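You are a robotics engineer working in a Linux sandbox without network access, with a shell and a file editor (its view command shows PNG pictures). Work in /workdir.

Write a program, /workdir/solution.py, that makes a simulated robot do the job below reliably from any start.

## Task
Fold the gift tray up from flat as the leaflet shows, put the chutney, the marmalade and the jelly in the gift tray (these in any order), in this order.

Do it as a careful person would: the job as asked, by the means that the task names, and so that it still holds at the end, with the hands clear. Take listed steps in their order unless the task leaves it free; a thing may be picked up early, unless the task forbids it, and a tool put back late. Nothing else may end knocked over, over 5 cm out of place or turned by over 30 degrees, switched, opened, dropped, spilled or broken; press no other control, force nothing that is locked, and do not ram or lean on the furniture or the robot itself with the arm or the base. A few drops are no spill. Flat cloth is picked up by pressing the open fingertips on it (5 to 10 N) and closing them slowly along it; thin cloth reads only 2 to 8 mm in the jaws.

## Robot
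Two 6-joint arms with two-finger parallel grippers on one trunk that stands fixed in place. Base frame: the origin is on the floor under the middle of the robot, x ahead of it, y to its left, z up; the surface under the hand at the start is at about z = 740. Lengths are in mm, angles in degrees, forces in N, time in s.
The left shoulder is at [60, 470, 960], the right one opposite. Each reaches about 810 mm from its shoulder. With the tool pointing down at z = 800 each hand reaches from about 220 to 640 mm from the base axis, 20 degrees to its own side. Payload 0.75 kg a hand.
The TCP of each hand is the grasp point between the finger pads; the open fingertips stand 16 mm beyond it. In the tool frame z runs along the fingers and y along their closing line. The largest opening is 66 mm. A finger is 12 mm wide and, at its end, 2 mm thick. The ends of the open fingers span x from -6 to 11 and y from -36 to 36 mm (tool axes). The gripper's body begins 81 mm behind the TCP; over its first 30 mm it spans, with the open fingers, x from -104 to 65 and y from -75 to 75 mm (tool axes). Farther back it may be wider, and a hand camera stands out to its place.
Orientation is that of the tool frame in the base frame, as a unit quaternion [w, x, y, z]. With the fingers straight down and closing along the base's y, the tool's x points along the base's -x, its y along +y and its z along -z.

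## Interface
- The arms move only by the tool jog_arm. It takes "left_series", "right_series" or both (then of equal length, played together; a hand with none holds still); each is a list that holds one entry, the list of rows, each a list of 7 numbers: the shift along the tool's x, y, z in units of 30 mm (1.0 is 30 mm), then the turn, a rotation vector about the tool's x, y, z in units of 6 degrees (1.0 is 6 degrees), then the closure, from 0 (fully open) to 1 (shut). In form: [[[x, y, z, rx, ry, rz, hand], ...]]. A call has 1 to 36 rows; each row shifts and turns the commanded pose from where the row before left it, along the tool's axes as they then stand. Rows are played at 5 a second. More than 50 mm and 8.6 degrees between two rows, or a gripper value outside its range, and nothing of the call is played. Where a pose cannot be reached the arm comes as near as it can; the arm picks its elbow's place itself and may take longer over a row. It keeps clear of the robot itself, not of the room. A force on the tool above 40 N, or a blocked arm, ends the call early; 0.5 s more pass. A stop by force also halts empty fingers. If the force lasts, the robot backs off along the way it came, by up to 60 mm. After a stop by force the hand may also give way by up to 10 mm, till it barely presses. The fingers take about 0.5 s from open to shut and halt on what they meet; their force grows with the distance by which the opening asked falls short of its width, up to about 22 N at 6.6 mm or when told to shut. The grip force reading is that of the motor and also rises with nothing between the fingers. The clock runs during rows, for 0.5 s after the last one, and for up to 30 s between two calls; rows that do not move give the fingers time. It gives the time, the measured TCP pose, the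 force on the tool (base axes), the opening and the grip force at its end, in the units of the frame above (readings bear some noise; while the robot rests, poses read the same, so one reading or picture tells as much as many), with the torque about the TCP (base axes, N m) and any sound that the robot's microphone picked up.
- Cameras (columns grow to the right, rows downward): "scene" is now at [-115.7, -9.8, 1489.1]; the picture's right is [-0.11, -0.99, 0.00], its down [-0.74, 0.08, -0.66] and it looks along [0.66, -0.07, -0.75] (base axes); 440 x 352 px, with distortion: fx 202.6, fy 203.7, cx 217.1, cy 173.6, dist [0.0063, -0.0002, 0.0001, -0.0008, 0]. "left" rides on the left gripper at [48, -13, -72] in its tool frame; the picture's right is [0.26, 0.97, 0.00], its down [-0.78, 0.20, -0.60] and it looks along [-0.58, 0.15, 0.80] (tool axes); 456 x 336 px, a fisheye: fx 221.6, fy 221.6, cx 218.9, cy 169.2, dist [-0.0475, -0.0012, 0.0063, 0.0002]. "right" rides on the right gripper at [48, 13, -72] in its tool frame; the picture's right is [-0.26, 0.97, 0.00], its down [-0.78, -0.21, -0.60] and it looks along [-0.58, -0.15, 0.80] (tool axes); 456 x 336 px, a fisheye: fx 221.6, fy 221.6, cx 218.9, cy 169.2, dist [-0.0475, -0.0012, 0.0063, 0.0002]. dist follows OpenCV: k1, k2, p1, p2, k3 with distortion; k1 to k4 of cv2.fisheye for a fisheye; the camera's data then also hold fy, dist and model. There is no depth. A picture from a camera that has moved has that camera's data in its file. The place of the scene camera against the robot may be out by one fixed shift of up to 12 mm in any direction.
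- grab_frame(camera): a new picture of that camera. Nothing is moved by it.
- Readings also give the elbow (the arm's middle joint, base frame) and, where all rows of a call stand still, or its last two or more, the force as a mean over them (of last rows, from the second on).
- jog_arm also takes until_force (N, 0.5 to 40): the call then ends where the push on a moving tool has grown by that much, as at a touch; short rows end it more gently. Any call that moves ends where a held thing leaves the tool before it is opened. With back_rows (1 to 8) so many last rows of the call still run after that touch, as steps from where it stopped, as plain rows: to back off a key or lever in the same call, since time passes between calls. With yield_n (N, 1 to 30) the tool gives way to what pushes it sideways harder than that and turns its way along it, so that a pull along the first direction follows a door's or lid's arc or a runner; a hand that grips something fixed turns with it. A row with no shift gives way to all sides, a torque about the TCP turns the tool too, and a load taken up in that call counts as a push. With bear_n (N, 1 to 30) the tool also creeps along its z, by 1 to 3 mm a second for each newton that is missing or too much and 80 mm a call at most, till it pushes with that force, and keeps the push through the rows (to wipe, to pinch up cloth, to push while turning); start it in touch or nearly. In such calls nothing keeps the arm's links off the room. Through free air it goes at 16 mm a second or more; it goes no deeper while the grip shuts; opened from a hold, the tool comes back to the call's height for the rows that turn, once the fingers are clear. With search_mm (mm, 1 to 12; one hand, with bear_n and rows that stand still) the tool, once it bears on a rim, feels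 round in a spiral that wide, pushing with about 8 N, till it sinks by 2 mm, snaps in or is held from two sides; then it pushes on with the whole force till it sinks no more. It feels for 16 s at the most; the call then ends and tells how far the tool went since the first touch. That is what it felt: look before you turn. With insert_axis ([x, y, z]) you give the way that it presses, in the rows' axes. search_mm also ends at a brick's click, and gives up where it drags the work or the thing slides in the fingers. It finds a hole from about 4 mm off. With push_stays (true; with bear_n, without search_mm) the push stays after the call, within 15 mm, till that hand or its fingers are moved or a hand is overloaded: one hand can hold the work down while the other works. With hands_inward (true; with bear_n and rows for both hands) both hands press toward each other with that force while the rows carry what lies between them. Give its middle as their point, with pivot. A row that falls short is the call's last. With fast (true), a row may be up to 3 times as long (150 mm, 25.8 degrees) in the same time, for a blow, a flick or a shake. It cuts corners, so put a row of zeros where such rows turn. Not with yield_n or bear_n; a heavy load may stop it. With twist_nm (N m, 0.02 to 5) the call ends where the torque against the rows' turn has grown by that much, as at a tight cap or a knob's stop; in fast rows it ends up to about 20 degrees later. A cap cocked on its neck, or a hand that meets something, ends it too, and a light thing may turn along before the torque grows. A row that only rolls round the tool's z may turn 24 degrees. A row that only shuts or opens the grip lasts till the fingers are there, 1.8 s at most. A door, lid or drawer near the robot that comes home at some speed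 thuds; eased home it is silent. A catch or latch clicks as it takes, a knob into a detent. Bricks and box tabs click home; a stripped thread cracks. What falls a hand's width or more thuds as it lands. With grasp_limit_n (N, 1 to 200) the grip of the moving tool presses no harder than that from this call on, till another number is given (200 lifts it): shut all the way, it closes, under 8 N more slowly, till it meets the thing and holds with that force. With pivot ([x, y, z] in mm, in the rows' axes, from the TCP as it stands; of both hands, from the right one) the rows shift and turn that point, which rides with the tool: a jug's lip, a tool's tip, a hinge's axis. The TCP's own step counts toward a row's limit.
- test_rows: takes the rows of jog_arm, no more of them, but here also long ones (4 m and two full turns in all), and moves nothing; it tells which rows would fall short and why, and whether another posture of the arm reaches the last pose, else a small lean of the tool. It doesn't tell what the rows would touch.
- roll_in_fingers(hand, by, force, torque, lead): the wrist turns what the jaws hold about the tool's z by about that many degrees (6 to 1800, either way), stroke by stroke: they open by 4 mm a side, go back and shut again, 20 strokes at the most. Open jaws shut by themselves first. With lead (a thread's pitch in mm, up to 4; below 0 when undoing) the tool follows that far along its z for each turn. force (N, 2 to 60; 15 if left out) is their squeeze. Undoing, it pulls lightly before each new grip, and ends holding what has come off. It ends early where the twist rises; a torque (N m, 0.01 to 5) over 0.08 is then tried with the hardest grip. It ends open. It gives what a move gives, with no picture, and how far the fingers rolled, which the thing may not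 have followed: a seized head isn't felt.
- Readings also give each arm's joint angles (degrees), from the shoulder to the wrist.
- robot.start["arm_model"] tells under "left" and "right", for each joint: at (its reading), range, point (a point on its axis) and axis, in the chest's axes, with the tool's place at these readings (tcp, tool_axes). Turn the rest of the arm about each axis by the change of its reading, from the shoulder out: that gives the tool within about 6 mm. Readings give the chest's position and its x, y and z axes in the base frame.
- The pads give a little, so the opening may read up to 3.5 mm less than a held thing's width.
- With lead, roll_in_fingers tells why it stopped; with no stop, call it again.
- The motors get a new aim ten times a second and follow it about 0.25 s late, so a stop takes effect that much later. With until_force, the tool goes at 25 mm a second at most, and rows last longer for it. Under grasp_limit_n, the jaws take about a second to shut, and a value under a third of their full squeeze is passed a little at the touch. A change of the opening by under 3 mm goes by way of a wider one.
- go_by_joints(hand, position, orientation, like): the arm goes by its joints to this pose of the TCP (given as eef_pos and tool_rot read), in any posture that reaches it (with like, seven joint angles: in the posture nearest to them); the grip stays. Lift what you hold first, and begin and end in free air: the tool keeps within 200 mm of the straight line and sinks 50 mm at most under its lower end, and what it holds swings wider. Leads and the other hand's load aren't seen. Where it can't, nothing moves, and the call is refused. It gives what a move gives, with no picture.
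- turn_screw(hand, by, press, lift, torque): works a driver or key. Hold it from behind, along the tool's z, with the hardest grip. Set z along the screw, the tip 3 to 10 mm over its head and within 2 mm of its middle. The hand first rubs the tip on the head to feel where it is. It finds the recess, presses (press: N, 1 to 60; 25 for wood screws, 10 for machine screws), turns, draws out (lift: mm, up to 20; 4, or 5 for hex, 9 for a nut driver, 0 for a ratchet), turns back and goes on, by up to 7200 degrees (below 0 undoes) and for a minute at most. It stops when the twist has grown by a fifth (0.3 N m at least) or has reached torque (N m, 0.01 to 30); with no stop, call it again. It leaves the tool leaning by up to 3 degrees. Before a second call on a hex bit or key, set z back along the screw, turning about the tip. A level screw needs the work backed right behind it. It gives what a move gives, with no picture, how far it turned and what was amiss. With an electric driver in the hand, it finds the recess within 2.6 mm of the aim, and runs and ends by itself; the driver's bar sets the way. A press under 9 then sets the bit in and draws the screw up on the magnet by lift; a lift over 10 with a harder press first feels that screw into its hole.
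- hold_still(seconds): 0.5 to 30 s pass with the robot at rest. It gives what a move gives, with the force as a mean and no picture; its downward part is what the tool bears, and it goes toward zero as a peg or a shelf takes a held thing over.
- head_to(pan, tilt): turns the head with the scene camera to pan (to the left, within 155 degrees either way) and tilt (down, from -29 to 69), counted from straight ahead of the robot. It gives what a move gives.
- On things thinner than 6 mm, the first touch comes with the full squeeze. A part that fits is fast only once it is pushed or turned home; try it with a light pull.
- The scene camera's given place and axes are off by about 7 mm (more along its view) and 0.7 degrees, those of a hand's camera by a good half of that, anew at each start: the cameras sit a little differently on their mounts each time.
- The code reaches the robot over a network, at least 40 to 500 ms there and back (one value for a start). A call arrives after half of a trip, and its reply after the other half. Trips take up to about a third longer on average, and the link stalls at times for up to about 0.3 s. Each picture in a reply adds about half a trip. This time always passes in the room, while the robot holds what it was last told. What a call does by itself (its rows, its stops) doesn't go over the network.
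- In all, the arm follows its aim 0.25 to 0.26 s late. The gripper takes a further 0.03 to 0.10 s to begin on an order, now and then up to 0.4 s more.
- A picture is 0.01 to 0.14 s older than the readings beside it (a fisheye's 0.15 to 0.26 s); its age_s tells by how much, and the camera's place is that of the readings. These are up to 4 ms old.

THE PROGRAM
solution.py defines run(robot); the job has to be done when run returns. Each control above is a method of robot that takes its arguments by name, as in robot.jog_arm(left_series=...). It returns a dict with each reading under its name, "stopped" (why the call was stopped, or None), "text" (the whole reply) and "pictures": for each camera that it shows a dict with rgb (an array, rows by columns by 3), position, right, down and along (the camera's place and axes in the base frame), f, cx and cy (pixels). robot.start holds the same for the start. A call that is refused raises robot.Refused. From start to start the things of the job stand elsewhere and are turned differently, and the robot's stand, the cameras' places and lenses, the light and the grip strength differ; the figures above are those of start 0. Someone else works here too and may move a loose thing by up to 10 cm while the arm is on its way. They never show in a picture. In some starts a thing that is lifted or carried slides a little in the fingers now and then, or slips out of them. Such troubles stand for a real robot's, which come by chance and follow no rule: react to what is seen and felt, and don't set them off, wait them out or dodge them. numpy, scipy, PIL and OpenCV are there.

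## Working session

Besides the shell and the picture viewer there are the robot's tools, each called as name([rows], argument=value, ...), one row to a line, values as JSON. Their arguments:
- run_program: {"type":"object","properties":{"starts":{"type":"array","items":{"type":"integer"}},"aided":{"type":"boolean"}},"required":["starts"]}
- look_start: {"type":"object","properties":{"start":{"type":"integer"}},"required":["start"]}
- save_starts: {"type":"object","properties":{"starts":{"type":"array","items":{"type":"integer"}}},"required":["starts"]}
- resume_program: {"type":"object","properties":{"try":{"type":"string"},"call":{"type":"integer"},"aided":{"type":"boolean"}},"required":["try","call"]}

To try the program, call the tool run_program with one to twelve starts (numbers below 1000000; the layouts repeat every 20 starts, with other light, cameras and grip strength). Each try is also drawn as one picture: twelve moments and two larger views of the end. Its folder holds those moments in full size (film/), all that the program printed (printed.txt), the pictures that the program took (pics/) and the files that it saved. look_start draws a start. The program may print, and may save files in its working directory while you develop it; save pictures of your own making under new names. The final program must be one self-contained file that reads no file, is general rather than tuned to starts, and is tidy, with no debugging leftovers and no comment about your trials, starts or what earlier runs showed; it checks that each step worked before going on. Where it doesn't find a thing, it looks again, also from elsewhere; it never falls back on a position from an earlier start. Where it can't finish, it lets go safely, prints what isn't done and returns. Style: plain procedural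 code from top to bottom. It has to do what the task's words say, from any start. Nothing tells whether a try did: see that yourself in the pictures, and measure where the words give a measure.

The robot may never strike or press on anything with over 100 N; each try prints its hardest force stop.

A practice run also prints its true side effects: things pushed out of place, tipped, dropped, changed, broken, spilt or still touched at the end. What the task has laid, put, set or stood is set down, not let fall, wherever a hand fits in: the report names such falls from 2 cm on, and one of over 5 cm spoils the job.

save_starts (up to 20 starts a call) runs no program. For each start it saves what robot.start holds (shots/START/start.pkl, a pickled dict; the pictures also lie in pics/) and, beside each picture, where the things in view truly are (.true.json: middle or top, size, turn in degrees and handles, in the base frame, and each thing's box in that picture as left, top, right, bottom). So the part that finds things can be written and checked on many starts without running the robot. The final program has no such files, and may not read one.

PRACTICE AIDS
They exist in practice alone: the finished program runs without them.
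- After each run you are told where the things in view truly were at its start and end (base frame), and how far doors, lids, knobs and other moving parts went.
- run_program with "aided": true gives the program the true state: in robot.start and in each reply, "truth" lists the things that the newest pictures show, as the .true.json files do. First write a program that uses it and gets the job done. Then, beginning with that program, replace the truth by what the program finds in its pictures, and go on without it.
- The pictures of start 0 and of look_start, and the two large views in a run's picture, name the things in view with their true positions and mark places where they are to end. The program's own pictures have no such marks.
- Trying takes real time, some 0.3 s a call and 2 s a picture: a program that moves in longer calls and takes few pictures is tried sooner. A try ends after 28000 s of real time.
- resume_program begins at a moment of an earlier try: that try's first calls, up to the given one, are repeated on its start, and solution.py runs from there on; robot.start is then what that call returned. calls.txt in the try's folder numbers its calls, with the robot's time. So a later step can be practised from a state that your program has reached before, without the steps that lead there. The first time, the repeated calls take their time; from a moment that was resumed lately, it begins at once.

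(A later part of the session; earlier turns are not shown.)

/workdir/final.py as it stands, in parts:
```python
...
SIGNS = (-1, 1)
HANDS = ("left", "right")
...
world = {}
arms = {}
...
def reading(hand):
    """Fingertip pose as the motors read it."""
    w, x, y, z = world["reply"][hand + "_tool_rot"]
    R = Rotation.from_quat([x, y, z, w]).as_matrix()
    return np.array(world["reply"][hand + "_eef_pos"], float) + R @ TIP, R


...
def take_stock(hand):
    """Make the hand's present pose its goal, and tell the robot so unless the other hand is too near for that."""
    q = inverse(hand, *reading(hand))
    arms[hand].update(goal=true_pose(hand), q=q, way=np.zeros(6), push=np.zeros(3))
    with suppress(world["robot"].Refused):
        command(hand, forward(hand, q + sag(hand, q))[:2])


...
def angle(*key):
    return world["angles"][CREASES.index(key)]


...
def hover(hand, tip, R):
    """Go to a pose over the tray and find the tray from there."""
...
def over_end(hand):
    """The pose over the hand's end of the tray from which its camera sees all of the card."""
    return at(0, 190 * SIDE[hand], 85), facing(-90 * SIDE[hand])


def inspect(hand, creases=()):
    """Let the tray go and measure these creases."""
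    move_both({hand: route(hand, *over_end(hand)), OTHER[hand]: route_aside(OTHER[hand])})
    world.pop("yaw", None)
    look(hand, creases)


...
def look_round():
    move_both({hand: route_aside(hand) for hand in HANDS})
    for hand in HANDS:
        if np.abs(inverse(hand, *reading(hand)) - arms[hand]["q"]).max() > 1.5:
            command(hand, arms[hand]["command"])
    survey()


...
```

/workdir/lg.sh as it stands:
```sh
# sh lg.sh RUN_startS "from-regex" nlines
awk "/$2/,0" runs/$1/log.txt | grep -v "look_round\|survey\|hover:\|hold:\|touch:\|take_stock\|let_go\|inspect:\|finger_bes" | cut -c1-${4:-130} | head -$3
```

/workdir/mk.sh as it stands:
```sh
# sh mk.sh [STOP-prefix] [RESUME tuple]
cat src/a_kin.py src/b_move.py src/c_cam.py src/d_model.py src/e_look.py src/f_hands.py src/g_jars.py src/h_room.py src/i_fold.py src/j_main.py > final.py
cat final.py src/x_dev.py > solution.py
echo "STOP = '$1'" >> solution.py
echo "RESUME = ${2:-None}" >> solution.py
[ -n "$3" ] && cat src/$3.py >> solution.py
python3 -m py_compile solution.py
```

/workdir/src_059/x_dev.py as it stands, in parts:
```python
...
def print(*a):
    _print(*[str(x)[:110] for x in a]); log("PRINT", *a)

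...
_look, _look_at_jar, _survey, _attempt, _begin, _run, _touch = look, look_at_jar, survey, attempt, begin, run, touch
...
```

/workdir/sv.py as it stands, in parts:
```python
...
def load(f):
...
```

View /workdir/runs/070_start308/film.png

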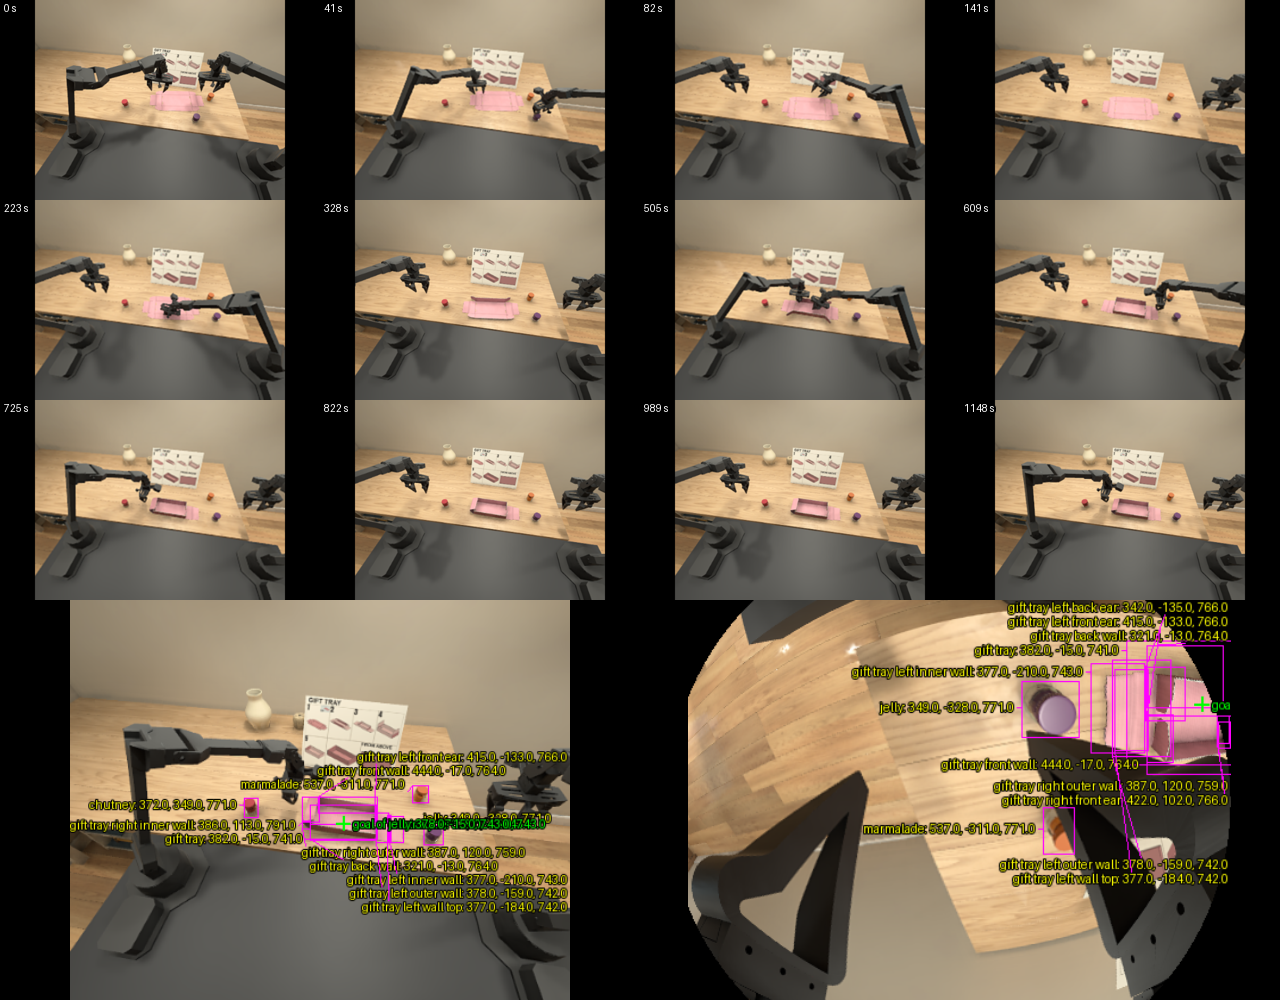

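```bash
cd /workdir; cp -r src src_070; cat src/x_dev.py; cat mkstage.py; ls runs/070_start308 runs/070_start308/pics | head -20; ls runs/070_start308/pics | wc -l; head -5 runs/070_start308/calls.txt
```

```text
# ---- dev helpers
import pickle, time, sys, copy, traceback
np.set_printoptions(precision=1, suppress=True, linewidth=200)
LOG = open("log.txt", "w")
DEV = {"n": 0, "snaps": 0, "A": np.zeros(12), "told": np.zeros(12), "T": {}, "flip": None}
NAMES = "N F nr nl fr fl Ro Rr Ri Lo Lr Li".split()
def log(*a): _print(*a, file=LOG, flush=True)
_print = print
def print(*a):
    _print(*[str(x)[:110] for x in a]); log("PRINT", *a)

def take_truth(r):
    T = {t["name"]: t for t in r.get("truth", []) or []}
    DEV["T"].update(T)
    if "gift tray" in T and DEV["flip"] is None: DEV["flip"] = np.sin(np.radians(T["gift tray"]["yaw"])) < 0
    N, F, L, R = ("front", "back", "left", "right") if DEV["flip"] else ("back", "front", "right", "left")
    for i, k in enumerate(CREASES):
        if k[0] == "wall": n = (N if k[1] < 0 else F) + " wall"
        elif k[0] == "ear": n = (R if k[2] < 0 else L) + " " + (N if k[1] < 0 else F) + " ear"
        else: n = (R if k[1] < 0 else L) + {"outer": " outer wall", "rim": " wall top", "inner": " inner wall"}[k[0]]
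        if "gift tray " + n in T: DEV["A"][i] = T["gift tray " + n]["now"]

def changed():
    A, told = DEV["A"], DEV["told"]
    s = " ".join("%s=%.0f" % (n, a) for n, a, b in zip(NAMES, A, told) if abs(a - b) > 1.4)
    DEV["told"] = np.where(abs(A - told) > 1.4, A, told)
    g = DEV["T"].get("gift tray")
    if g:
        p = np.r_[g["centre"][:2], g["yaw"] % 180 - 90]
        if np.abs(p - DEV.get("p", 0)).max() > 2: DEV["p"] = p; s += " @%s" % p.round().astype(int)
    for n in JARS:
        j = DEV["T"].get(n)
        if j:
            p = np.r_[j["centre"], j.get("tilt") or 0]
            if np.abs(p - DEV.get(n, 0)).max() > 2: DEV[n] = p; s += " %s%s" % (n[:3], p.round().astype(int))
    return s

def caller():
    f = sys._getframe(2)
    while f.f_code.co_name in ("move", "move_both", "command", "jaws", "grab", "call"): f = f.f_back
    return "%s:%d" % (f.f_code.co_name, f.f_lineno - f.f_code.co_firstlineno)

class Counter:
    def __init__(self, robot): self.r = robot; self.start = robot.start; self.Refused = robot.Refused
    def __getattr__(self, name):
        def call(**k):
            DEV["n"] += 1
            r = getattr(self.r, name)(**k)
            take_truth(r)
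            if name == "grab_frame":
                DEV["snaps"] += 1
                pickle.dump({"pic": r["pictures"][k["camera"]], "cam": k["camera"], "T": DEV["T"], "A": DEV["A"], "arms": arms, "by": caller(), "args": DEV.get("args"),
                             "world": {a: ({x: y for x, y in b.items() if x != "pictures"} if a == "reply" else b) for a, b in world.items() if a != "robot"}}, open("snap_%03d.pkl" % DEV["snaps"], "wb"))
                return r
            with open("data.pkl", "ab") as f: pickle.dump(({a: v for a, v in r.items() if a not in ("pictures",)}, arms), f)
            s = ""
            for h in HANDS:
                if (h + "_series" in k or k.get("hand") == h) and "origin" in world:
                    old, world["reply"] = world["reply"], r
                    s += " %s%s e%s w%.0f" % (h[0], in_tray(true_pose(h)[0]).round().astype(int), ((true_pose(h)[0] - arms[h]["goal"][0]) @ world["axes"]).round().astype(int), r[h + "_width"])
                    world["reply"] = old
            known = ("clock", "left_", "right_", "chest", "head pan", "stops so far", "left joints allow", "right joints allow")
            extra = [l[:110] for l in r["text"].split("\n") if l and not l.startswith(known)]
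            log(re.sub(r"\[ ", "[", re.sub(" +", " ", "#%d %s%s | %s %s" % (DEV["n"], caller(), s, changed(), "!! %s" % extra if extra else ""))))
            return r
        return call

_look, _look_at_jar, _survey, _attempt, _begin, _run, _touch = look, look_at_jar, survey, attempt, begin, run, touch
def tray_err():
    g = DEV["T"].get("gift tray")
    est = np.r_[world["origin"][:2], yaw_of(world["axes"])]
    return "err%s" % (est - np.r_[g["centre"][:2], g["yaw"] % 180 - 90]).round().astype(int) if g else "at%s" % est.round().astype(int)
def look(hand, creases=(), close=False):
    DEV["args"] = (creases, close)
    try: F = _look(hand, creases, close)
    except Trouble:
        log("  look", DEV["snaps"], hand, "FAILED"); raise
    log("  look", DEV["snaps"], hand[0], "%d %.2f" % (F["good"], F["share"]), tray_err(), "dz%.1f" % arms[hand]["shift"][2], "tw", np.degrees(to_rotvec(arms[hand]["twist"]))[:2],
        " ".join("%s=%.0f(%.0f)" % (n, a, b) for n, a, b, k in zip(NAMES, world["angles"], DEV["A"], CREASES) if k in creases or DEV["T"] and abs(a - b) > 12))
    return F
def look_at_jar(hand, name):
    DEV["args"] = name
    try: d = _look_at_jar(hand, name)
    except Trouble:
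        log("  jar", DEV["snaps"], hand, name, "FAILED"); raise
    j = DEV["T"].get(name)
    log("  jar", DEV["snaps"], hand[0], name, "moved %.1f" % d, "err", (world["jars"][name][:2] - (j["centre"][:2] if j else 0)).round(), "dz%.1f" % arms[hand]["shift"][2], "LYING %s" % world["lying"][name] if name in world["lying"] else "")
    return d
def survey():
    _survey()
    log("  survey", DEV["snaps"], tray_err(), "depth %d" % world["depth"], *[(world["jars"][n][:2] - (DEV["T"][n]["centre"][:2] if n in DEV["T"] else 0)).round().astype(int) for n in JARS], changed())
def touch(hand, tip, force):
    z = arms[hand]["shift"][2]; _touch(hand, tip, force); log("  touch", hand[0], "%.1f" % (z - arms[hand]["shift"][2]))
class Enough(Exception): pass
def attempt(what, step):
    if STOP and what.startswith(STOP): 
        pickle.dump(({k: v for k, v in world.items() if k != "robot"}, arms, DEV), open("stage%d.pkl" % DEV["n"], "wb")); log("== stop call", DEV["n"]); raise Enough()
    pickle.dump(({k: v for k, v in world.items() if k != "robot"}, arms, DEV), open("stage%d.pkl" % DEV["n"], "wb"))
    log("==", what, "call", DEV["n"], "t=%d" % world["reply"]["clock"])
    _attempt(what, step)
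def begin(robot):
    if not RESUME:
        take_truth(robot.start); return _begin(robot)
    w, a, d = pickle.load(open("/workdir/runs/%s/stage%d.pkl" % RESUME, "rb"))
    world["lying"] = {}; world["unsure"] = []; world["sighted"] = {}; world["swept"] = {s for s in SIGNS if w["angles"][(s + 1) // 2] > 75}; world.update(w); arms.update(a); DEV.update(d); world["robot"] = robot
def run(robot):
    try: _run(Counter(robot))
    except Enough: pass
    except Exception: log(traceback.format_exc()); raise
    log("END t=%d" % world["reply"]["clock"], " ".join("%s=%.0f" % x for x in zip(NAMES, DEV["A"])))
_carry = carry
def carry(hand, name, spot, R):
    _carry(hand, name, spot, R); log("  slip %.1f" % arms[hand]["slip"])
import sys,pickle
run,snap,call=sys.argv[1],int(sys.argv[2]),int(sys.argv[3])
S=pickle.load(open('runs/%s/snap_%03d.pkl'%(run,snap),'rb'))
d=pickle.load(open('runs/%s/stage2.pkl'%run,'rb'))[2]; d.update(n=call,snaps=snap-1,A=S['A'],T=S['T'])
pickle.dump((S['world'],S['arms'],d),open('runs/%s/stage%d.pkl'%(run,call),'wb'))
runs/070_start308:
calls.txt
film
film.png
pics
printed.txt
solution.py

runs/070_start308/pics:
000_left.json
000_left.png
000_right.json
000_right.png
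000_scene.json
000_scene.png
005_scene.json
005_scene.png
007_right.json
007_right.png
011_right.json
172
1 1.2 s go_by_joints
2 2.2 s go_by_joints
3 6.5 s jog_arm
4 6.8 s grab_frame
5 11.5 s jog_arm
```

```bash
cd /workdir; ls runs/070_start308/pics/*png | xargs -n1 basename | tr '\n' ' '; echo; echo; ls runs/070_start310/pics/*png | xargs -n1 basename | tr '\n' ' '; cat mont.py
```

```text
000_left.png 000_right.png 000_scene.png 005_scene.png 007_right.png 011_right.png 016_right.png 030_right.png 033_left.png 040_right.png 050_left.png 053_scene.png 056_right.png 063_left.png 065_left.png 078_left.png 088_scene.png 090_left.png 093_right.png 100_left.png 102_left.png 114_left.png 116_scene.png 118_right.png 124_left.png 126_left.png 139_left.png 141_scene.png 143_right.png 149_left.png 151_left.png 161_left.png 164_scene.png 166_right.png 171_left.png 174_left.png 186_scene.png 188_left.png 193_right.png 201_left.png 203_scene.png 205_left.png 207_right.png 214_left.png 216_left.png 225_left.png 227_scene.png 229_right.png 234_left.png 246_left.png 248_scene.png 250_left.png 255_right.png 267_right.png 269_scene.png 271_left.png 276_left.png 278_scene.png 280_right.png 285_left.png 309_left.png 317_scene.png 319_left.png 321_right.png 326_left.png 344_left.png 353_scene.png 355_left.png 357_right.png 362_left.png 380_left.png 388_scene.png 390_left.png 392_right.png 397_left.png 415_left.png 423_scene.png 425_left.png 427_right.png 432_left.png 450_left.png 458_scene.png 460_left.png 462_right.png 467_left.png 485_left.png 

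000_left.png 000_right.png 000_scene.png 005_scene.png 007_right.png 010_right.png 015_right.png 025_right.png 027_left.png 034_right.png 047_left.png 050_scene.png 052_left.png 059_right.png 071_left.png 074_scene.png 076_left.png 083_right.png 093_left.png 095_scene.png 097_left.png 103_right.png 113_left.png 115_scene.png 117_left.png 123_right.png 132_left.png 135_scene.png 137_right.png 143_left.png 145_left.png 156_left.png 158_scene.png 160_right.png 166_left.png 168_left.png 180_left.png 182_scene.png 184_right.png 189_left.png 192_left.png 203_left.png 205_scene.png 207_right.png 212_left.png 214_left.png 225_left.png 227_scene.png 229_right.png 234_left.png 246_left.png 248_scene.png 250_left.png 255_right.png 267_right.png 269_scene.png 271_left.png 276_left.png 278_scene.png 280_right.png 285_left.png 311_left.png 319_scene.png 321_left.png 323_right.png 328_left.png 350_left.png 359_scene.png 361_left.png 363_right.png 368_left.png 390_left.png 398_scene.png 400_left.png 405_right.png 414_left.png 416_scene.png 418_left.png 420_right.png 425_left.png 445_left.png 453_scene.png 455_left.png 457_right.png 462_left.png 486_left.png 494_scene.png 496_left.png 498_right.png 503_left.png 515_left.png import sys,cv2,numpy as np,glob,os
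# usage: mont.py out cols scale files...
out,cols,sc=sys.argv[1],int(sys.argv[2]),float(sys.argv[3])
ims=[]
for f in sys.argv[4:]:
    im=cv2.imread(f)
    if 'scene' in f and os.environ.get('CROP'):
        x,y,w=[int(a) for a in os.environ['CROP'].split(',')]
        im=im[y:y+int(w*336/456),x:x+w]
    elif ('left' in f or 'right' in f) and os.environ.get('FLIP','1')=='1': im=im[::-1,::-1]
    im=cv2.resize(im,(int(456*sc),int(336*sc)),interpolation=cv2.INTER_CUBIC)
    cv2.putText(im,os.path.basename(f)[:-4],(4,14),0,0.5,(0,255,0),1)
    ims.append(im)
while len(ims)%cols: ims.append(ims[0]*0)
cv2.imwrite(out,np.vstack([np.hstack(ims[i:i+cols]) for i in range(0,len(ims),cols)]))
```

```bash
cd /workdir; P=runs/070_start308/pics; Q=runs/070_start310/pics; python3 mont.py v/a.png 3 1.0 $P/271_left.png $P/285_left.png $P/309_left.png $P/321_right.png $P/344_left.png $P/380_left.png $Q/285_left.png $Q/311_left.png $Q/350_left.png; sed -n 283,350p runs/070_start308/calls.txt | tr '\n' ';'
```

```text
283 773.3 s jog_arm;284 776.0 s jog_arm;285 777.4 s jog_arm;286 779.9 s jog_arm;287 782.6 s jog_arm;288 785.3 s jog_arm;289 786.7 s jog_arm;290 789.0 s jog_arm;291 791.6 s jog_arm;292 794.3 s jog_arm;293 795.6 s jog_arm;294 798.0 s jog_arm;295 800.0 s jog_arm;296 802.0 s jog_arm;297 808.5 s jog_arm;298 808.8 s grab_frame;299 811.2 s go_by_joints;300 812.2 s jog_arm;301 813.1 s go_by_joints;302 814.1 s jog_arm;303 815.3 s jog_arm;304 816.7 s jog_arm;305 822.0 s jog_arm;306 822.2 s grab_frame;307 828.2 s jog_arm;308 828.5 s grab_frame;309 835.2 s jog_arm;310 835.4 s grab_frame;311 838.1 s jog_arm;312 840.5 s jog_arm;313 841.6 s jog_arm;314 844.1 s jog_arm;315 844.3 s grab_frame;316 852.8 s jog_arm;317 856.2 s jog_arm;318 858.9 s jog_arm;319 860.3 s jog_arm;320 862.7 s jog_arm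;321 864.7 s jog_arm;322 867.4 s jog_arm;323 868.8 s jog_arm;324 871.2 s jog_arm;325 873.8 s jog_arm;326 876.7 s jog_arm;327 878.1 s jog_arm;328 880.5 s jog_arm;329 883.0 s jog_arm;330 885.0 s jog_arm;331 891.5 s jog_arm;332 891.8 s grab_frame;333 894.5 s go_by_joints;334 895.5 s jog_arm;335 896.5 s go_by_joints;336 897.5 s jog_arm;337 898.9 s jog_arm;338 900.0 s jog_arm;339 905.3 s jog_arm;340 905.5 s grab_frame;341 911.5 s jog_arm;342 911.7 s grab_frame;343 918.6 s jog_arm;344 918.9 s grab_frame;345 921.5 s jog_arm;346 923.8 s jog_arm;347 925.0 s jog_arm;348 927.4 s jog_arm;349 927.7 s grab_frame;350 936.1 s jog_arm;
```

View /workdir/v/a.png

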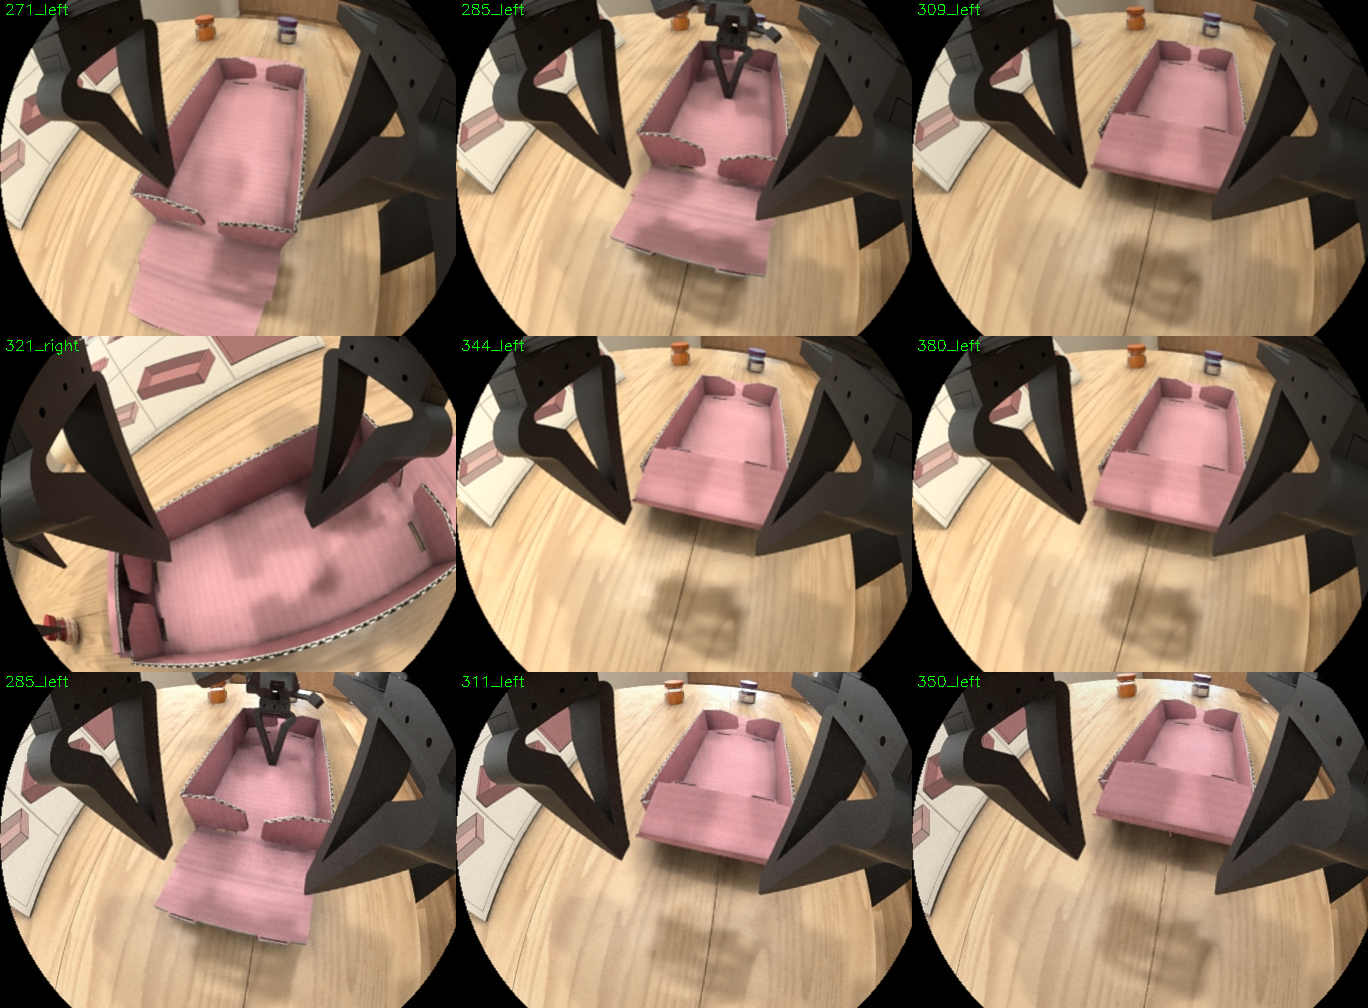

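```bash
cd /workdir; cat > t58.py <<'E'
import glob,re,pickle,os,numpy as np
rows=[]
for d in sorted(glob.glob('runs/0[4-6]*_start*')):
    if not os.path.exists(d+'/log.txt'): continue
    A={}; cur=None
    for l in open(d+'/log.txt'):
        if l.startswith('#') or l.startswith('  survey'):
            for n,v in re.findall(r'\b(N|F|nr|nl|fr|fl|Ro|Rr|Ri|Lo|Lr|Li)=(-?\d+)',l.split('|')[-1]): A[n]=int(v)
        if l.startswith('=='):
            if cur: rows.append(cur); cur=None
            if 'roll the' in l and 'N' in A: cur={'d':d[5:],'side':l.split()[3],'N':A.get('N'),'F':A.get('F'),'p':[], 'retry':0}
        elif cur:
            if 'PRINT' in l: cur['retry']+=1
            if l.startswith('#') and 'roll_end' in l:
                s=cur['side'][0].upper()
                cur['p'].append((A.get(s+'o'),A.get(s+'r'),A.get(s+'i'),A.get('N'),A.get('F')))
print(len(rows))
import collections
for side in ('left','right'):
    T=collections.defaultdict(list)
    for r in rows:
        if r['side']==side: T[min(r['N'],r['F'])].append((len(r['p']),r['retry']))
    print(side)
    for k in sorted(T): print(k,len(T[k]),' '.join('%d%s'%(a,'*'*b) for a,b in sorted(T[k])))
E
python3 t58.py; sh lg.sh $(ls runs | grep ^059 | head -1) "== roll the left" 24 170
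```

```text
128
left
78 1 8
79 1 10
80 5 8 8 8 10 10
81 5 10 10 10 10 29*
82 3 8 10 10
83 10 8 8 8 10 10 10 10 10 12 14
84 11 8 8 8 8 8 8 8 10 10 10 10
85 12 8 8 8 8 8 8 10 10 10 10 10 13*
86 16 8 8 8 10 10 10 10 10 10 10 10 10 10 10 10 10
88 1 10
right
83 6 8 8 10 10 10 10
84 4 8 10 10 10
85 12 8 8 8 8 8 10 10 10 10 10 14 26*
86 28 8 8 8 8 8 8 8 8 10 10 10 10 10 10 10 10 10 10 10 10 10 10 10 10 10 10 10 11
87 7 8 10 10 10 10 10 10
88 3 8 8 10
89 3 8 10 10
== roll the left end in call 210 t=523
  look 51 r 85 1.00 err[-3  1 -1] dz3.5 tw [1.7 0.7] 
  touch r 0.7
  look 52 l 151 0.98 err[-4 -1 -1] dz-0.3 tw [ 2.5 -1.4] 
#220 roll_end:18 l[0 240 15] e[0 1 1] w20 | 
  touch l 0.6
#223 roll_end:29 l[1 147 83] e[1 37 68] w66 | Lo=87 Lr=14 Li=10 
#224 roll_end:29 l[1 110 15] e[1 0 0] w28 | F=87 fl=92 Lo=90 Lr=98 Li=52 
#225 roll_end:32 l[-1 119 19] e[-1 1 -7] w13 | fl=90 Lr=70 Li=109 !! ['stopped in row 7 (left hand): the held thing left the tool; the commanded pose is now the measured 
#226 roll_end:32 r[0 -9 3] e[-1 0 0] w0 | 
#227 roll_end:32 l[-1 118 24] e[-1 1 -2] w10 | 
#228 roll_end:35 l[0 119 25] e[0 1 -1] w8 | 
#229 roll_end:36 l[1 118 21] e[1 0 9] w9 | Lr=80 Li=100 !! ['heard: click, click']
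#230 roll_end:38 l[2 109 17] e[2 0 2] w28 | 
#231 roll_end:41 l[1 114 61] e[1 -1 1] w48 | 
  look 53 l 144 0.97 err[-5 -2 -1] dz0.8 tw [ 2.2 -1.3] Lo=90(89) Lr=90(80) Li=90(99)
== seat the left end call 233 t=584
  look 55 l 137 0.86 err[-4  0 -1] dz2.3 tw [ 2.4 -1.4] 
#238 seat_end:5 l[0 115 56] e[0 0 0] w65 | 
#239 seat_end:7 l[1 114 60] e[1 -1 0] w65 | Lr=92 Li=88 
  look 56 l 148 0.97 err[-4 -2  0] dz1.1 tw [ 2.2 -1.2] Lo=90(89) Lr=90(92) Li=90(88)
== loosen the right end call 241 t=604
  look 58 r 193 0.90 err[ 3 -2 -1] dz0.7 tw [1.1 1.2] 
#246 loosen_end:5 r[-61 -83 5] e[-1 -5 -2] w2 | N=89 @[390 -5 2] 
```

save_starts(starts=[308,310])

```text
shots/308: start.pkl, pics/000_scene.true.json, pics/000_right.true.json, pics/000_left.true.json
shots/310: start.pkl, pics/000_scene.true.json, pics/000_right.true.json, pics/000_left.true.json
```

```bash
cd /workdir; cat > cm.py <<'E'
import sys,glob,os
d='runs/'+sys.argv[1]
g=[l.split()[0] for l in open(d+'/calls.txt') if 'grab' in l]
p=[os.path.basename(f)[:-4] for f in sorted(glob.glob(d+'/pics/*.png')) if '000_' not in f]
print(len(g),len(p),' '.join('%s:%s'%x for x in zip(g,p)))
E
python3 cm.py 070_start308; python3 cm.py 070_start310
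cat > src/y8.py <<'E'


def begin(robot):
    class Fake:
        start = pickle.load(open("/workdir/shots/%d/start.pkl" % RESUME[0], "rb"))
        Refused = robot.Refused
        def go_by_joints(self, **k): raise self.Refused()
    import json
    _begin(Fake())
    world.update(robot=robot, reply=robot.start)
    for hand in HANDS:
        arms[hand]["command"] = reading(hand); take_stock(hand)
    world["angles"][:] = RESUME[1]
    world["swept"] = {s for s in SIGNS if angle("wall", s) > 75}
    look_round()
    for hand in HANDS * 2:
        look_round(); hover(hand, *over_end(hand))
    inspect("left", [("wall", -1), ("wall", 1), ("outer", 1)])
E
sh mk.sh "seat the left" '(308,[85,85,88,88,88,88,0,0,0,20,0,0])' y8; echo '
_attempt0 = _attempt
def _attempt(what, step):
    def limited(tries):
        if tries >= 2: raise Enough()
        return step(tries)
    _attempt0(what, limited)
' >> src/y8.py; sh mk.sh "seat the left" '(308,[85,85,88,88,88,88,0,0,0,20,0,0])' y8
```

```text
83 83 4:005_scene 6:007_right 9:011_right 13:016_right 24:030_right 26:033_left 31:040_right 38:050_left 40:053_scene 42:056_right 47:063_left 49:065_left 58:078_left 66:088_scene 68:090_left 70:093_right 76:100_left 78:102_left 87:114_left 89:116_scene 91:118_right 96:124_left 98:126_left 108:139_left 110:141_scene 112:143_right 117:149_left 119:151_left 128:161_left 130:164_scene 132:166_right 137:171_left 139:174_left 150:186_scene 152:188_left 157:193_right 164:201_left 166:203_scene 168:205_left 170:207_right 176:214_left 178:216_left 186:225_left 188:227_scene 190:229_right 195:234_left 205:246_left 207:248_scene 209:250_left 214:255_right 224:267_right 226:269_scene 228:271_left 233:276_left 235:278_scene 237:280_right 242:285_left 264:309_left 272:317_scene 274:319_left 276:321_right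 281:326_left 298:344_left 306:353_scene 308:355_left 310:357_right 315:362_left 332:380_left 340:388_scene 342:390_left 344:392_right 349:397_left 366:415_left 374:423_scene 376:425_left 378:427_right 383:432_left 400:450_left 408:458_scene 410:460_left 412:462_right 417:467_left 434:485_left
88 88 4:005_scene 6:007_right 8:010_right 12:015_right 20:025_right 22:027_left 27:034_right 37:047_left 39:050_scene 41:052_left 46:059_right 55:071_left 57:074_scene 59:076_left 64:083_right 72:093_left 74:095_scene 76:097_left 81:103_right 89:113_left 91:115_scene 93:117_left 98:123_right 106:132_left 108:135_scene 110:137_right 115:143_left 117:145_left 126:156_left 128:158_scene 130:160_right 135:166_left 137:168_left 147:180_left 149:182_scene 151:184_right 156:189_left 158:192_left 168:203_left 170:205_scene 172:207_right 177:212_left 179:214_left 188:225_left 190:227_scene 192:229_right 197:234_left 207:246_left 209:248_scene 211:250_left 216:255_right 226:267_right 228:269_scene 230:271_left 235:276_left 237:278_scene 239:280_right 244:285_left 268:311_left 276:319_scene 278:321_left 280:323_right 285:328_left 306:350_left 314:359_scene 316:361_left 318:363_right 323:368_left 344:390_left 352:398_scene 354:400_left 359:405_right 368:414_left 370:416_scene 372:418_left 374:420_right 379:425_left 398:445_left 406:453_scene 408:455_left 410:457_right 415:462_left 438:486_left 446:494_scene 448:496_left 450:498_right 455:503_left 467:515_left
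```

resume_program(try="070_start308", call=234, aided=true)

```text
start 308: the program ran to its end; ended at 880 s after 95 calls; force stops 1, the hardest at 40 N; side effects: none; picture: runs/072_start308/film.png
truly, at the start (base frame, mm): gift tray middle [487.0, -43.0, 741.0], turned 97.0 degrees; chutney middle [372.0, 349.0, 771.0], turned 8.0 degrees; gift tray inside top [483.0, -44.0, 743.0], turned 97.0 degrees; marmalade middle [537.0, -311.0, 771.0], turned 26.0 degrees; jelly middle [322.0, -186.0, 771.0], turned -89.0 degrees; gift tray right back ear middle [390.0, 89.0, 741.0], turned to -0.0 degrees (shut 90.0, open 0.0); gift tray right outer wall middle [469.0, 99.0, 741.0], turned to 0.0 degrees (shut 90.0, open 0.0); gift tray right wall top middle [466.0, 125.0, 741.0], turned to -0.0 degrees (shut 90.0, open 0.0); gift tray left back ear middle [425.0, -195.0, 741.0], turned to 0.0 degrees (shut 90.0, open 0.0); gift tray right inner wall middle [463.0, 150.0, 741.0], turned to -0.0 degrees (shut 90.0, open 0.0); gift tray back wall middle [406.0, -53.0, 741.0], turned to -0.0 degrees (shut 90.0, open 0.0); gift tray left outer wall middle [505.0, -186.0, 741.0], turned to 0.0 degrees (shut 90.0, open 0.0); gift tray left wall top middle [508.0, -212.0, 741.0], turned to -0.0 degrees (shut 90.0, open 0.0); gift tray left inner wall middle [511.0, -237.0, 741.0], turned to -0.0 degrees (shut 90.0, open 0.0); gift tray right front ear middle [549.0, 108.0, 741.0], turned to 0.0 degrees (shut 90.0, open 0.0); gift tray left front ear middle [584.0, -175.0, 741.0], turned to -0.0 degrees (shut 90.0, open 0.0)
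truly, at the end (base frame, mm): gift tray middle [386.0, -4.0, 741.0], turned 88.0 degrees; chutney middle [372.0, 349.0, 771.0], turned 8.0 degrees; gift tray inside top [382.0, -4.0, 743.0], turned 88.0 degrees; marmalade middle [537.0, -311.0, 771.0], turned 26.0 degrees; jelly middle [349.0, -328.0, 771.0], turned -109.0 degrees; gift tray left inner wall middle [379.0, -198.0, 743.0], turned to -0.0 degrees (shut 90.0, open 0.0); gift tray left wall top middle [380.0, -173.0, 742.0], turned to -0.1 degrees (shut 90.0, open 0.0); gift tray right wall top middle [392.0, 145.0, 780.0], turned to 36.3 degrees (shut 90.0, open 0.0); gift tray left back ear middle [346.0, -123.0, 765.0], turned to 82.5 degrees (shut 90.0, open 0.0); gift tray left outer wall middle [381.0, -147.0, 742.0], turned to 1.0 degrees (shut 90.0, open 0.0); gift tray right inner wall middle [391.0, 124.0, 792.0], turned to 70.2 degrees (shut 90.0, open 0.0); gift tray right outer wall middle [391.0, 131.0, 759.0], turned to 51.6 degrees (shut 90.0, open 0.0); gift tray left front ear middle [418.0, -122.0, 766.0], turned to 91.0 degrees (shut 90.0, open 0.0)
truly, parts that move: gift tray right back ear turns from 90 (shut) to 0 (open) degrees: -0 at the start, -77.4 to 170.6 on the way, 89 at the end; gift tray right outer wall turns from 90 (shut) to 0 (open) degrees: 0 at the start, -0.1 to 90.5 on the way, 51.6 at the end; gift tray right wall top turns from 90 (shut) to 0 (open) degrees: -0 at the start, -0 to 77.4 on the way, 36.3 at the end; gift tray left back ear turns from 90 (shut) to 0 (open) degrees: 0 at the start, -77.4 to 158.7 on the way, 82.5 at the end; gift tray right inner wall turns from 90 (shut) to 0 (open) degrees: -0 at the start, -0 to 118.3 on the way, 70.2 at the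 end; gift tray back wall turns from 90 (shut) to 0 (open) degrees: -0 at the start, -0 to 160.6 on the way, 84.1 at the end; gift tray left outer wall turns from 90 (shut) to 0 (open) degrees: 0 at the start, 0 to 2.6 on the way, 1 at the end; gift tray left wall top turns from 90 (shut) to 0 (open) degrees: -0 at the start, -0.1 to -0 on the way, -0.1 at the end
roll the left end in: not done yet
roll the left end in: not done yet
```

```bash
cd /workdir; R=$(ls runs | tail -1); echo $R; cut -c1-190 runs/$R/log.txt | grep -v "look_round\|hover\|take_stock"
```

```text
072_start308
  survey 1 err[10 -2  0] depth 162 [ 7 -8] [-4  3] [3 4] 
  survey 2 err[10 -2  0] depth 161 [ 7 -8] [-4  3] [3 4] 
  look 3 l 181 0.96 err[-1 -4  0] dz-1.7 tw [ 3.6 -2.6] 
  survey 4 err[-1 -4  0] depth 160 [ 7 -8] [-4  3] [3 4] 
  look 5 r 216 0.94 err[ 4 -6  0] dz0.1 tw [ 1.2 -1.6] 
  survey 6 err[ 4 -6  0] depth 160 [ 7 -8] [-4  3] [3 4] 
  look 7 l 205 0.99 err[-2 -4  0] dz-1.5 tw [ 3.8 -1.4] 
  survey 8 err[-2 -4  0] depth 160 [ 7 -8] [-4  3] [3 4] 
  look 9 r 211 0.95 err[ 1 -6  0] dz1.1 tw [ 1.3 -0.1] 
#21 inspect:2 l[0 190 84] e[0 0 -1] w66 r[-68 -431 221] e[0 -1 1] w66 | 
  look 10 l 204 0.98 err[-1 -4  0] dz-1.5 tw [ 3.6 -1.7] N=84(86) F=77(78) Lo=19(21)
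== roll the left end in call 22 t=703
  survey 11 err[-1 -4  0] depth 160 [ 7 -8] [-4  3] [3 4] 
  look 12 r 101 0.99 err[ 1 -3  1] dz3.5 tw [ 1.1 -2.7] 
#27 hold:4 r[-1 -10 15] e[-1 0 0] w0 | 
#28 touch:2 r[1 -8 5] e[1 2 4] w0 | 
#29 touch:9 r[1 -8 3] e[1 2 0] w0 | 
  touch r 2.0
  look 13 l 170 0.98 err[-2 -4  0] dz-1.2 tw [ 3.8 -1.6] 
#32 roll_end:18 l[-2 240 14] e[-2 2 0] w20 | 
#33 touch:2 l[-2 240 1] e[-2 1 3] w20 | 
#34 touch:9 l[1 239 1] e[1 0 1] w20 | 
  touch l 0.7
#35 roll_end:29 l[0 147 83] e[0 37 68] w66 | Lo=88 Lr=13 Li=9 
#36 roll_end:29 l[2 109 16] e[2 -1 1] w28 | F=83 fl=89 Lr=77 Li=74 
#37 roll_end:32 l[0 118 19] e[0 0 -7] w9 | Lo=90 Lr=70 Li=110 !! ['stopped in row 7 (left hand): the held thing left the tool; the commanded pose is now the measured one']
#38 roll_end:32 r[3 -8 3] e[-1 0 0] w0 | 
#39 roll_end:32 l[-1 118 22] e[-1 0 -4] w9 | 
#40 roll_end:35 l[0 118 27] e[0 0 1] w8 | Lr=67 Li=113 
#41 roll_end:36 l[0 117 24] e[0 0 12] w8 | Lr=74 Li=107 
#42 roll_end:38 l[2 108 16] e[2 -1 1] w28 | Li=105 
#43 roll_end:32 l[2 118 26] e[2 0 0] w9 | Lr=68 Li=112 
#44 roll_end:35 l[1 118 28] e[1 0 2] w8 | 
#45 roll_end:36 l[2 117 24] e[2 -1 12] w9 | Lr=73 Li=107 
#46 roll_end:38 l[3 109 19] e[3 -1 4] w28 | Lo=88 Lr=58 Li=92 
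#47 roll_end:32 l[1 117 30] e[1 -1 4] w9 | Lo=90 Lr=64 Li=116 @[389 -1 -3] 
#48 roll_end:35 l[1 117 30] e[1 -1 4] w9 | 
#49 roll_end:36 l[1 117 27] e[1 -1 15] w8 | 
#50 roll_end:38 l[3 108 18] e[3 -2 3] w28 | Lo=87 Lr=56 Li=95 
#51 roll_end:41 l[1 115 61] e[1 0 1] w49 | fl=87 Lo=52 Lr=38 Li=68 
#52 inspect:2 l[-1 189 84] e[-1 -1 -1] w65 r[-65 -433 222] e[-1 -1 2] w66 | 
  look 14 l 147 0.94 err[-4 -5  0] dz-1.1 tw [ 3.9 -1.7] Lo=50(52) Lr=48(38) Li=47(68)
PRINT roll the left end in: not done yet
#55 let_go:7 l[1 192 85] e[0 -1 0] w65 | 
#57 let_go:7 r[-65 -429 222] e[0 0 0] w66 | 
#58 let_go:9 r[-65 -429 222] e[0 0 0] w66 | 
#59 let_go:9 l[3 192 105] e[2 0 0] w65 | 
  survey 15 err[-4 -5  0] depth 160 [ 7 -8] [-4  3] [3 4] 
#62 inspect:2 l[1 189 84] e[1 -1 -1] w65 r[-61 -427 219] e[3 1 -1] w66 | 
  look 16 l 149 0.95 err[-3 -5  0] dz-1.0 tw [ 3.8 -1.7] Lo=50(52) Lr=48(38) Li=50(68)
  look 17 r 73 1.00 err[-2 -1  0] dz2.4 tw [ 1.4 -1.9] Li=50(68)
#66 hold:4 r[0 -10 15] e[0 0 0] w0 | 
#67 touch:2 r[1 -8 4] e[1 2 3] w0 | 
#68 touch:9 r[0 -9 3] e[0 1 0] w0 | 
  touch r 1.0
  look 18 l 108 0.93 err[-3 -6  0] dz-1.2 tw [ 3.9 -1.5] Li=50(68)
#71 roll_end:29 l[4 118 40] e[4 8 25] w36 | nl=90 fl=90 Lo=90 Lr=40 
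#72 roll_end:29 l[-3 111 13] e[-3 1 -2] w28 | Lo=87 Lr=57 Li=97 @[388 -4 -3] 
#73 roll_end:32 l[-1 119 27] e[-1 1 1] w9 | Lo=90 Lr=62 Li=118 
#74 roll_end:35 l[-1 119 27] e[-1 1 1] w8 | 
#75 roll_end:36 l[-1 118 25] e[-1 0 13] w8 | Lr=66 Li=114 
#76 roll_end:38 l[2 111 18] e[2 1 3] w28 | N=84 Lo=87 Lr=56 Li=95 
#77 roll_end:32 l[-1 119 28] e[-1 1 2] w9 | Lo=90 Lr=61 Li=118 
#78 roll_end:35 l[-1 119 28] e[-1 1 2] w8 | 
#79 roll_end:36 l[0 118 25] e[0 1 13] w8 | Lr=68 Li=112 
#80 roll_end:38 l[2 110 18] e[2 0 3] w28 | Lo=88 Lr=56 Li=94 
#81 roll_end:32 l[1 118 28] e[1 1 2] w9 | Lo=90 Lr=61 Li=118 
#82 roll_end:35 l[1 119 29] e[1 1 3] w8 | Lr=63 Li=116 
#83 roll_end:36 l[2 118 25] e[2 1 13] w8 | Lr=68 Li=112 
#84 roll_end:38 l[2 110 19] e[2 0 4] w28 | Lo=88 Lr=56 Li=94 
#85 roll_end:41 l[2 116 61] e[2 1 1] w48 | fl=87 Lo=52 Lr=36 Li=70 
#86 inspect:2 l[-2 190 86] e[-2 0 1] w64 r[-64 -426 221] e[0 0 1] w66 | 
  look 19 l 150 0.96 err[-2 -5  0] dz-1.0 tw [ 3.8 -1.7] Lo=50(52) Lr=52(36) Li=47(70)
PRINT roll the left end in: not done yet
#89 let_go:7 l[1 194 85] e[-1 1 0] w64 | 
#91 let_go:7 r[-66 -424 221] e[0 0 0] w66 | 
#92 let_go:9 r[-66 -424 221] e[0 0 0] w66 | 
#93 let_go:9 l[3 193 105] e[1 0 0] w64 | 
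  survey 20 err[-2 -5  0] depth 157 [ 7 -8] [-4  3] [3 4] 
END t=879 N=84 F=83 nr=82 nl=89 fr=91 fl=87 Ro=1 Rr=-0 Ri=-0 Lo=52 Lr=36 Li=70
```

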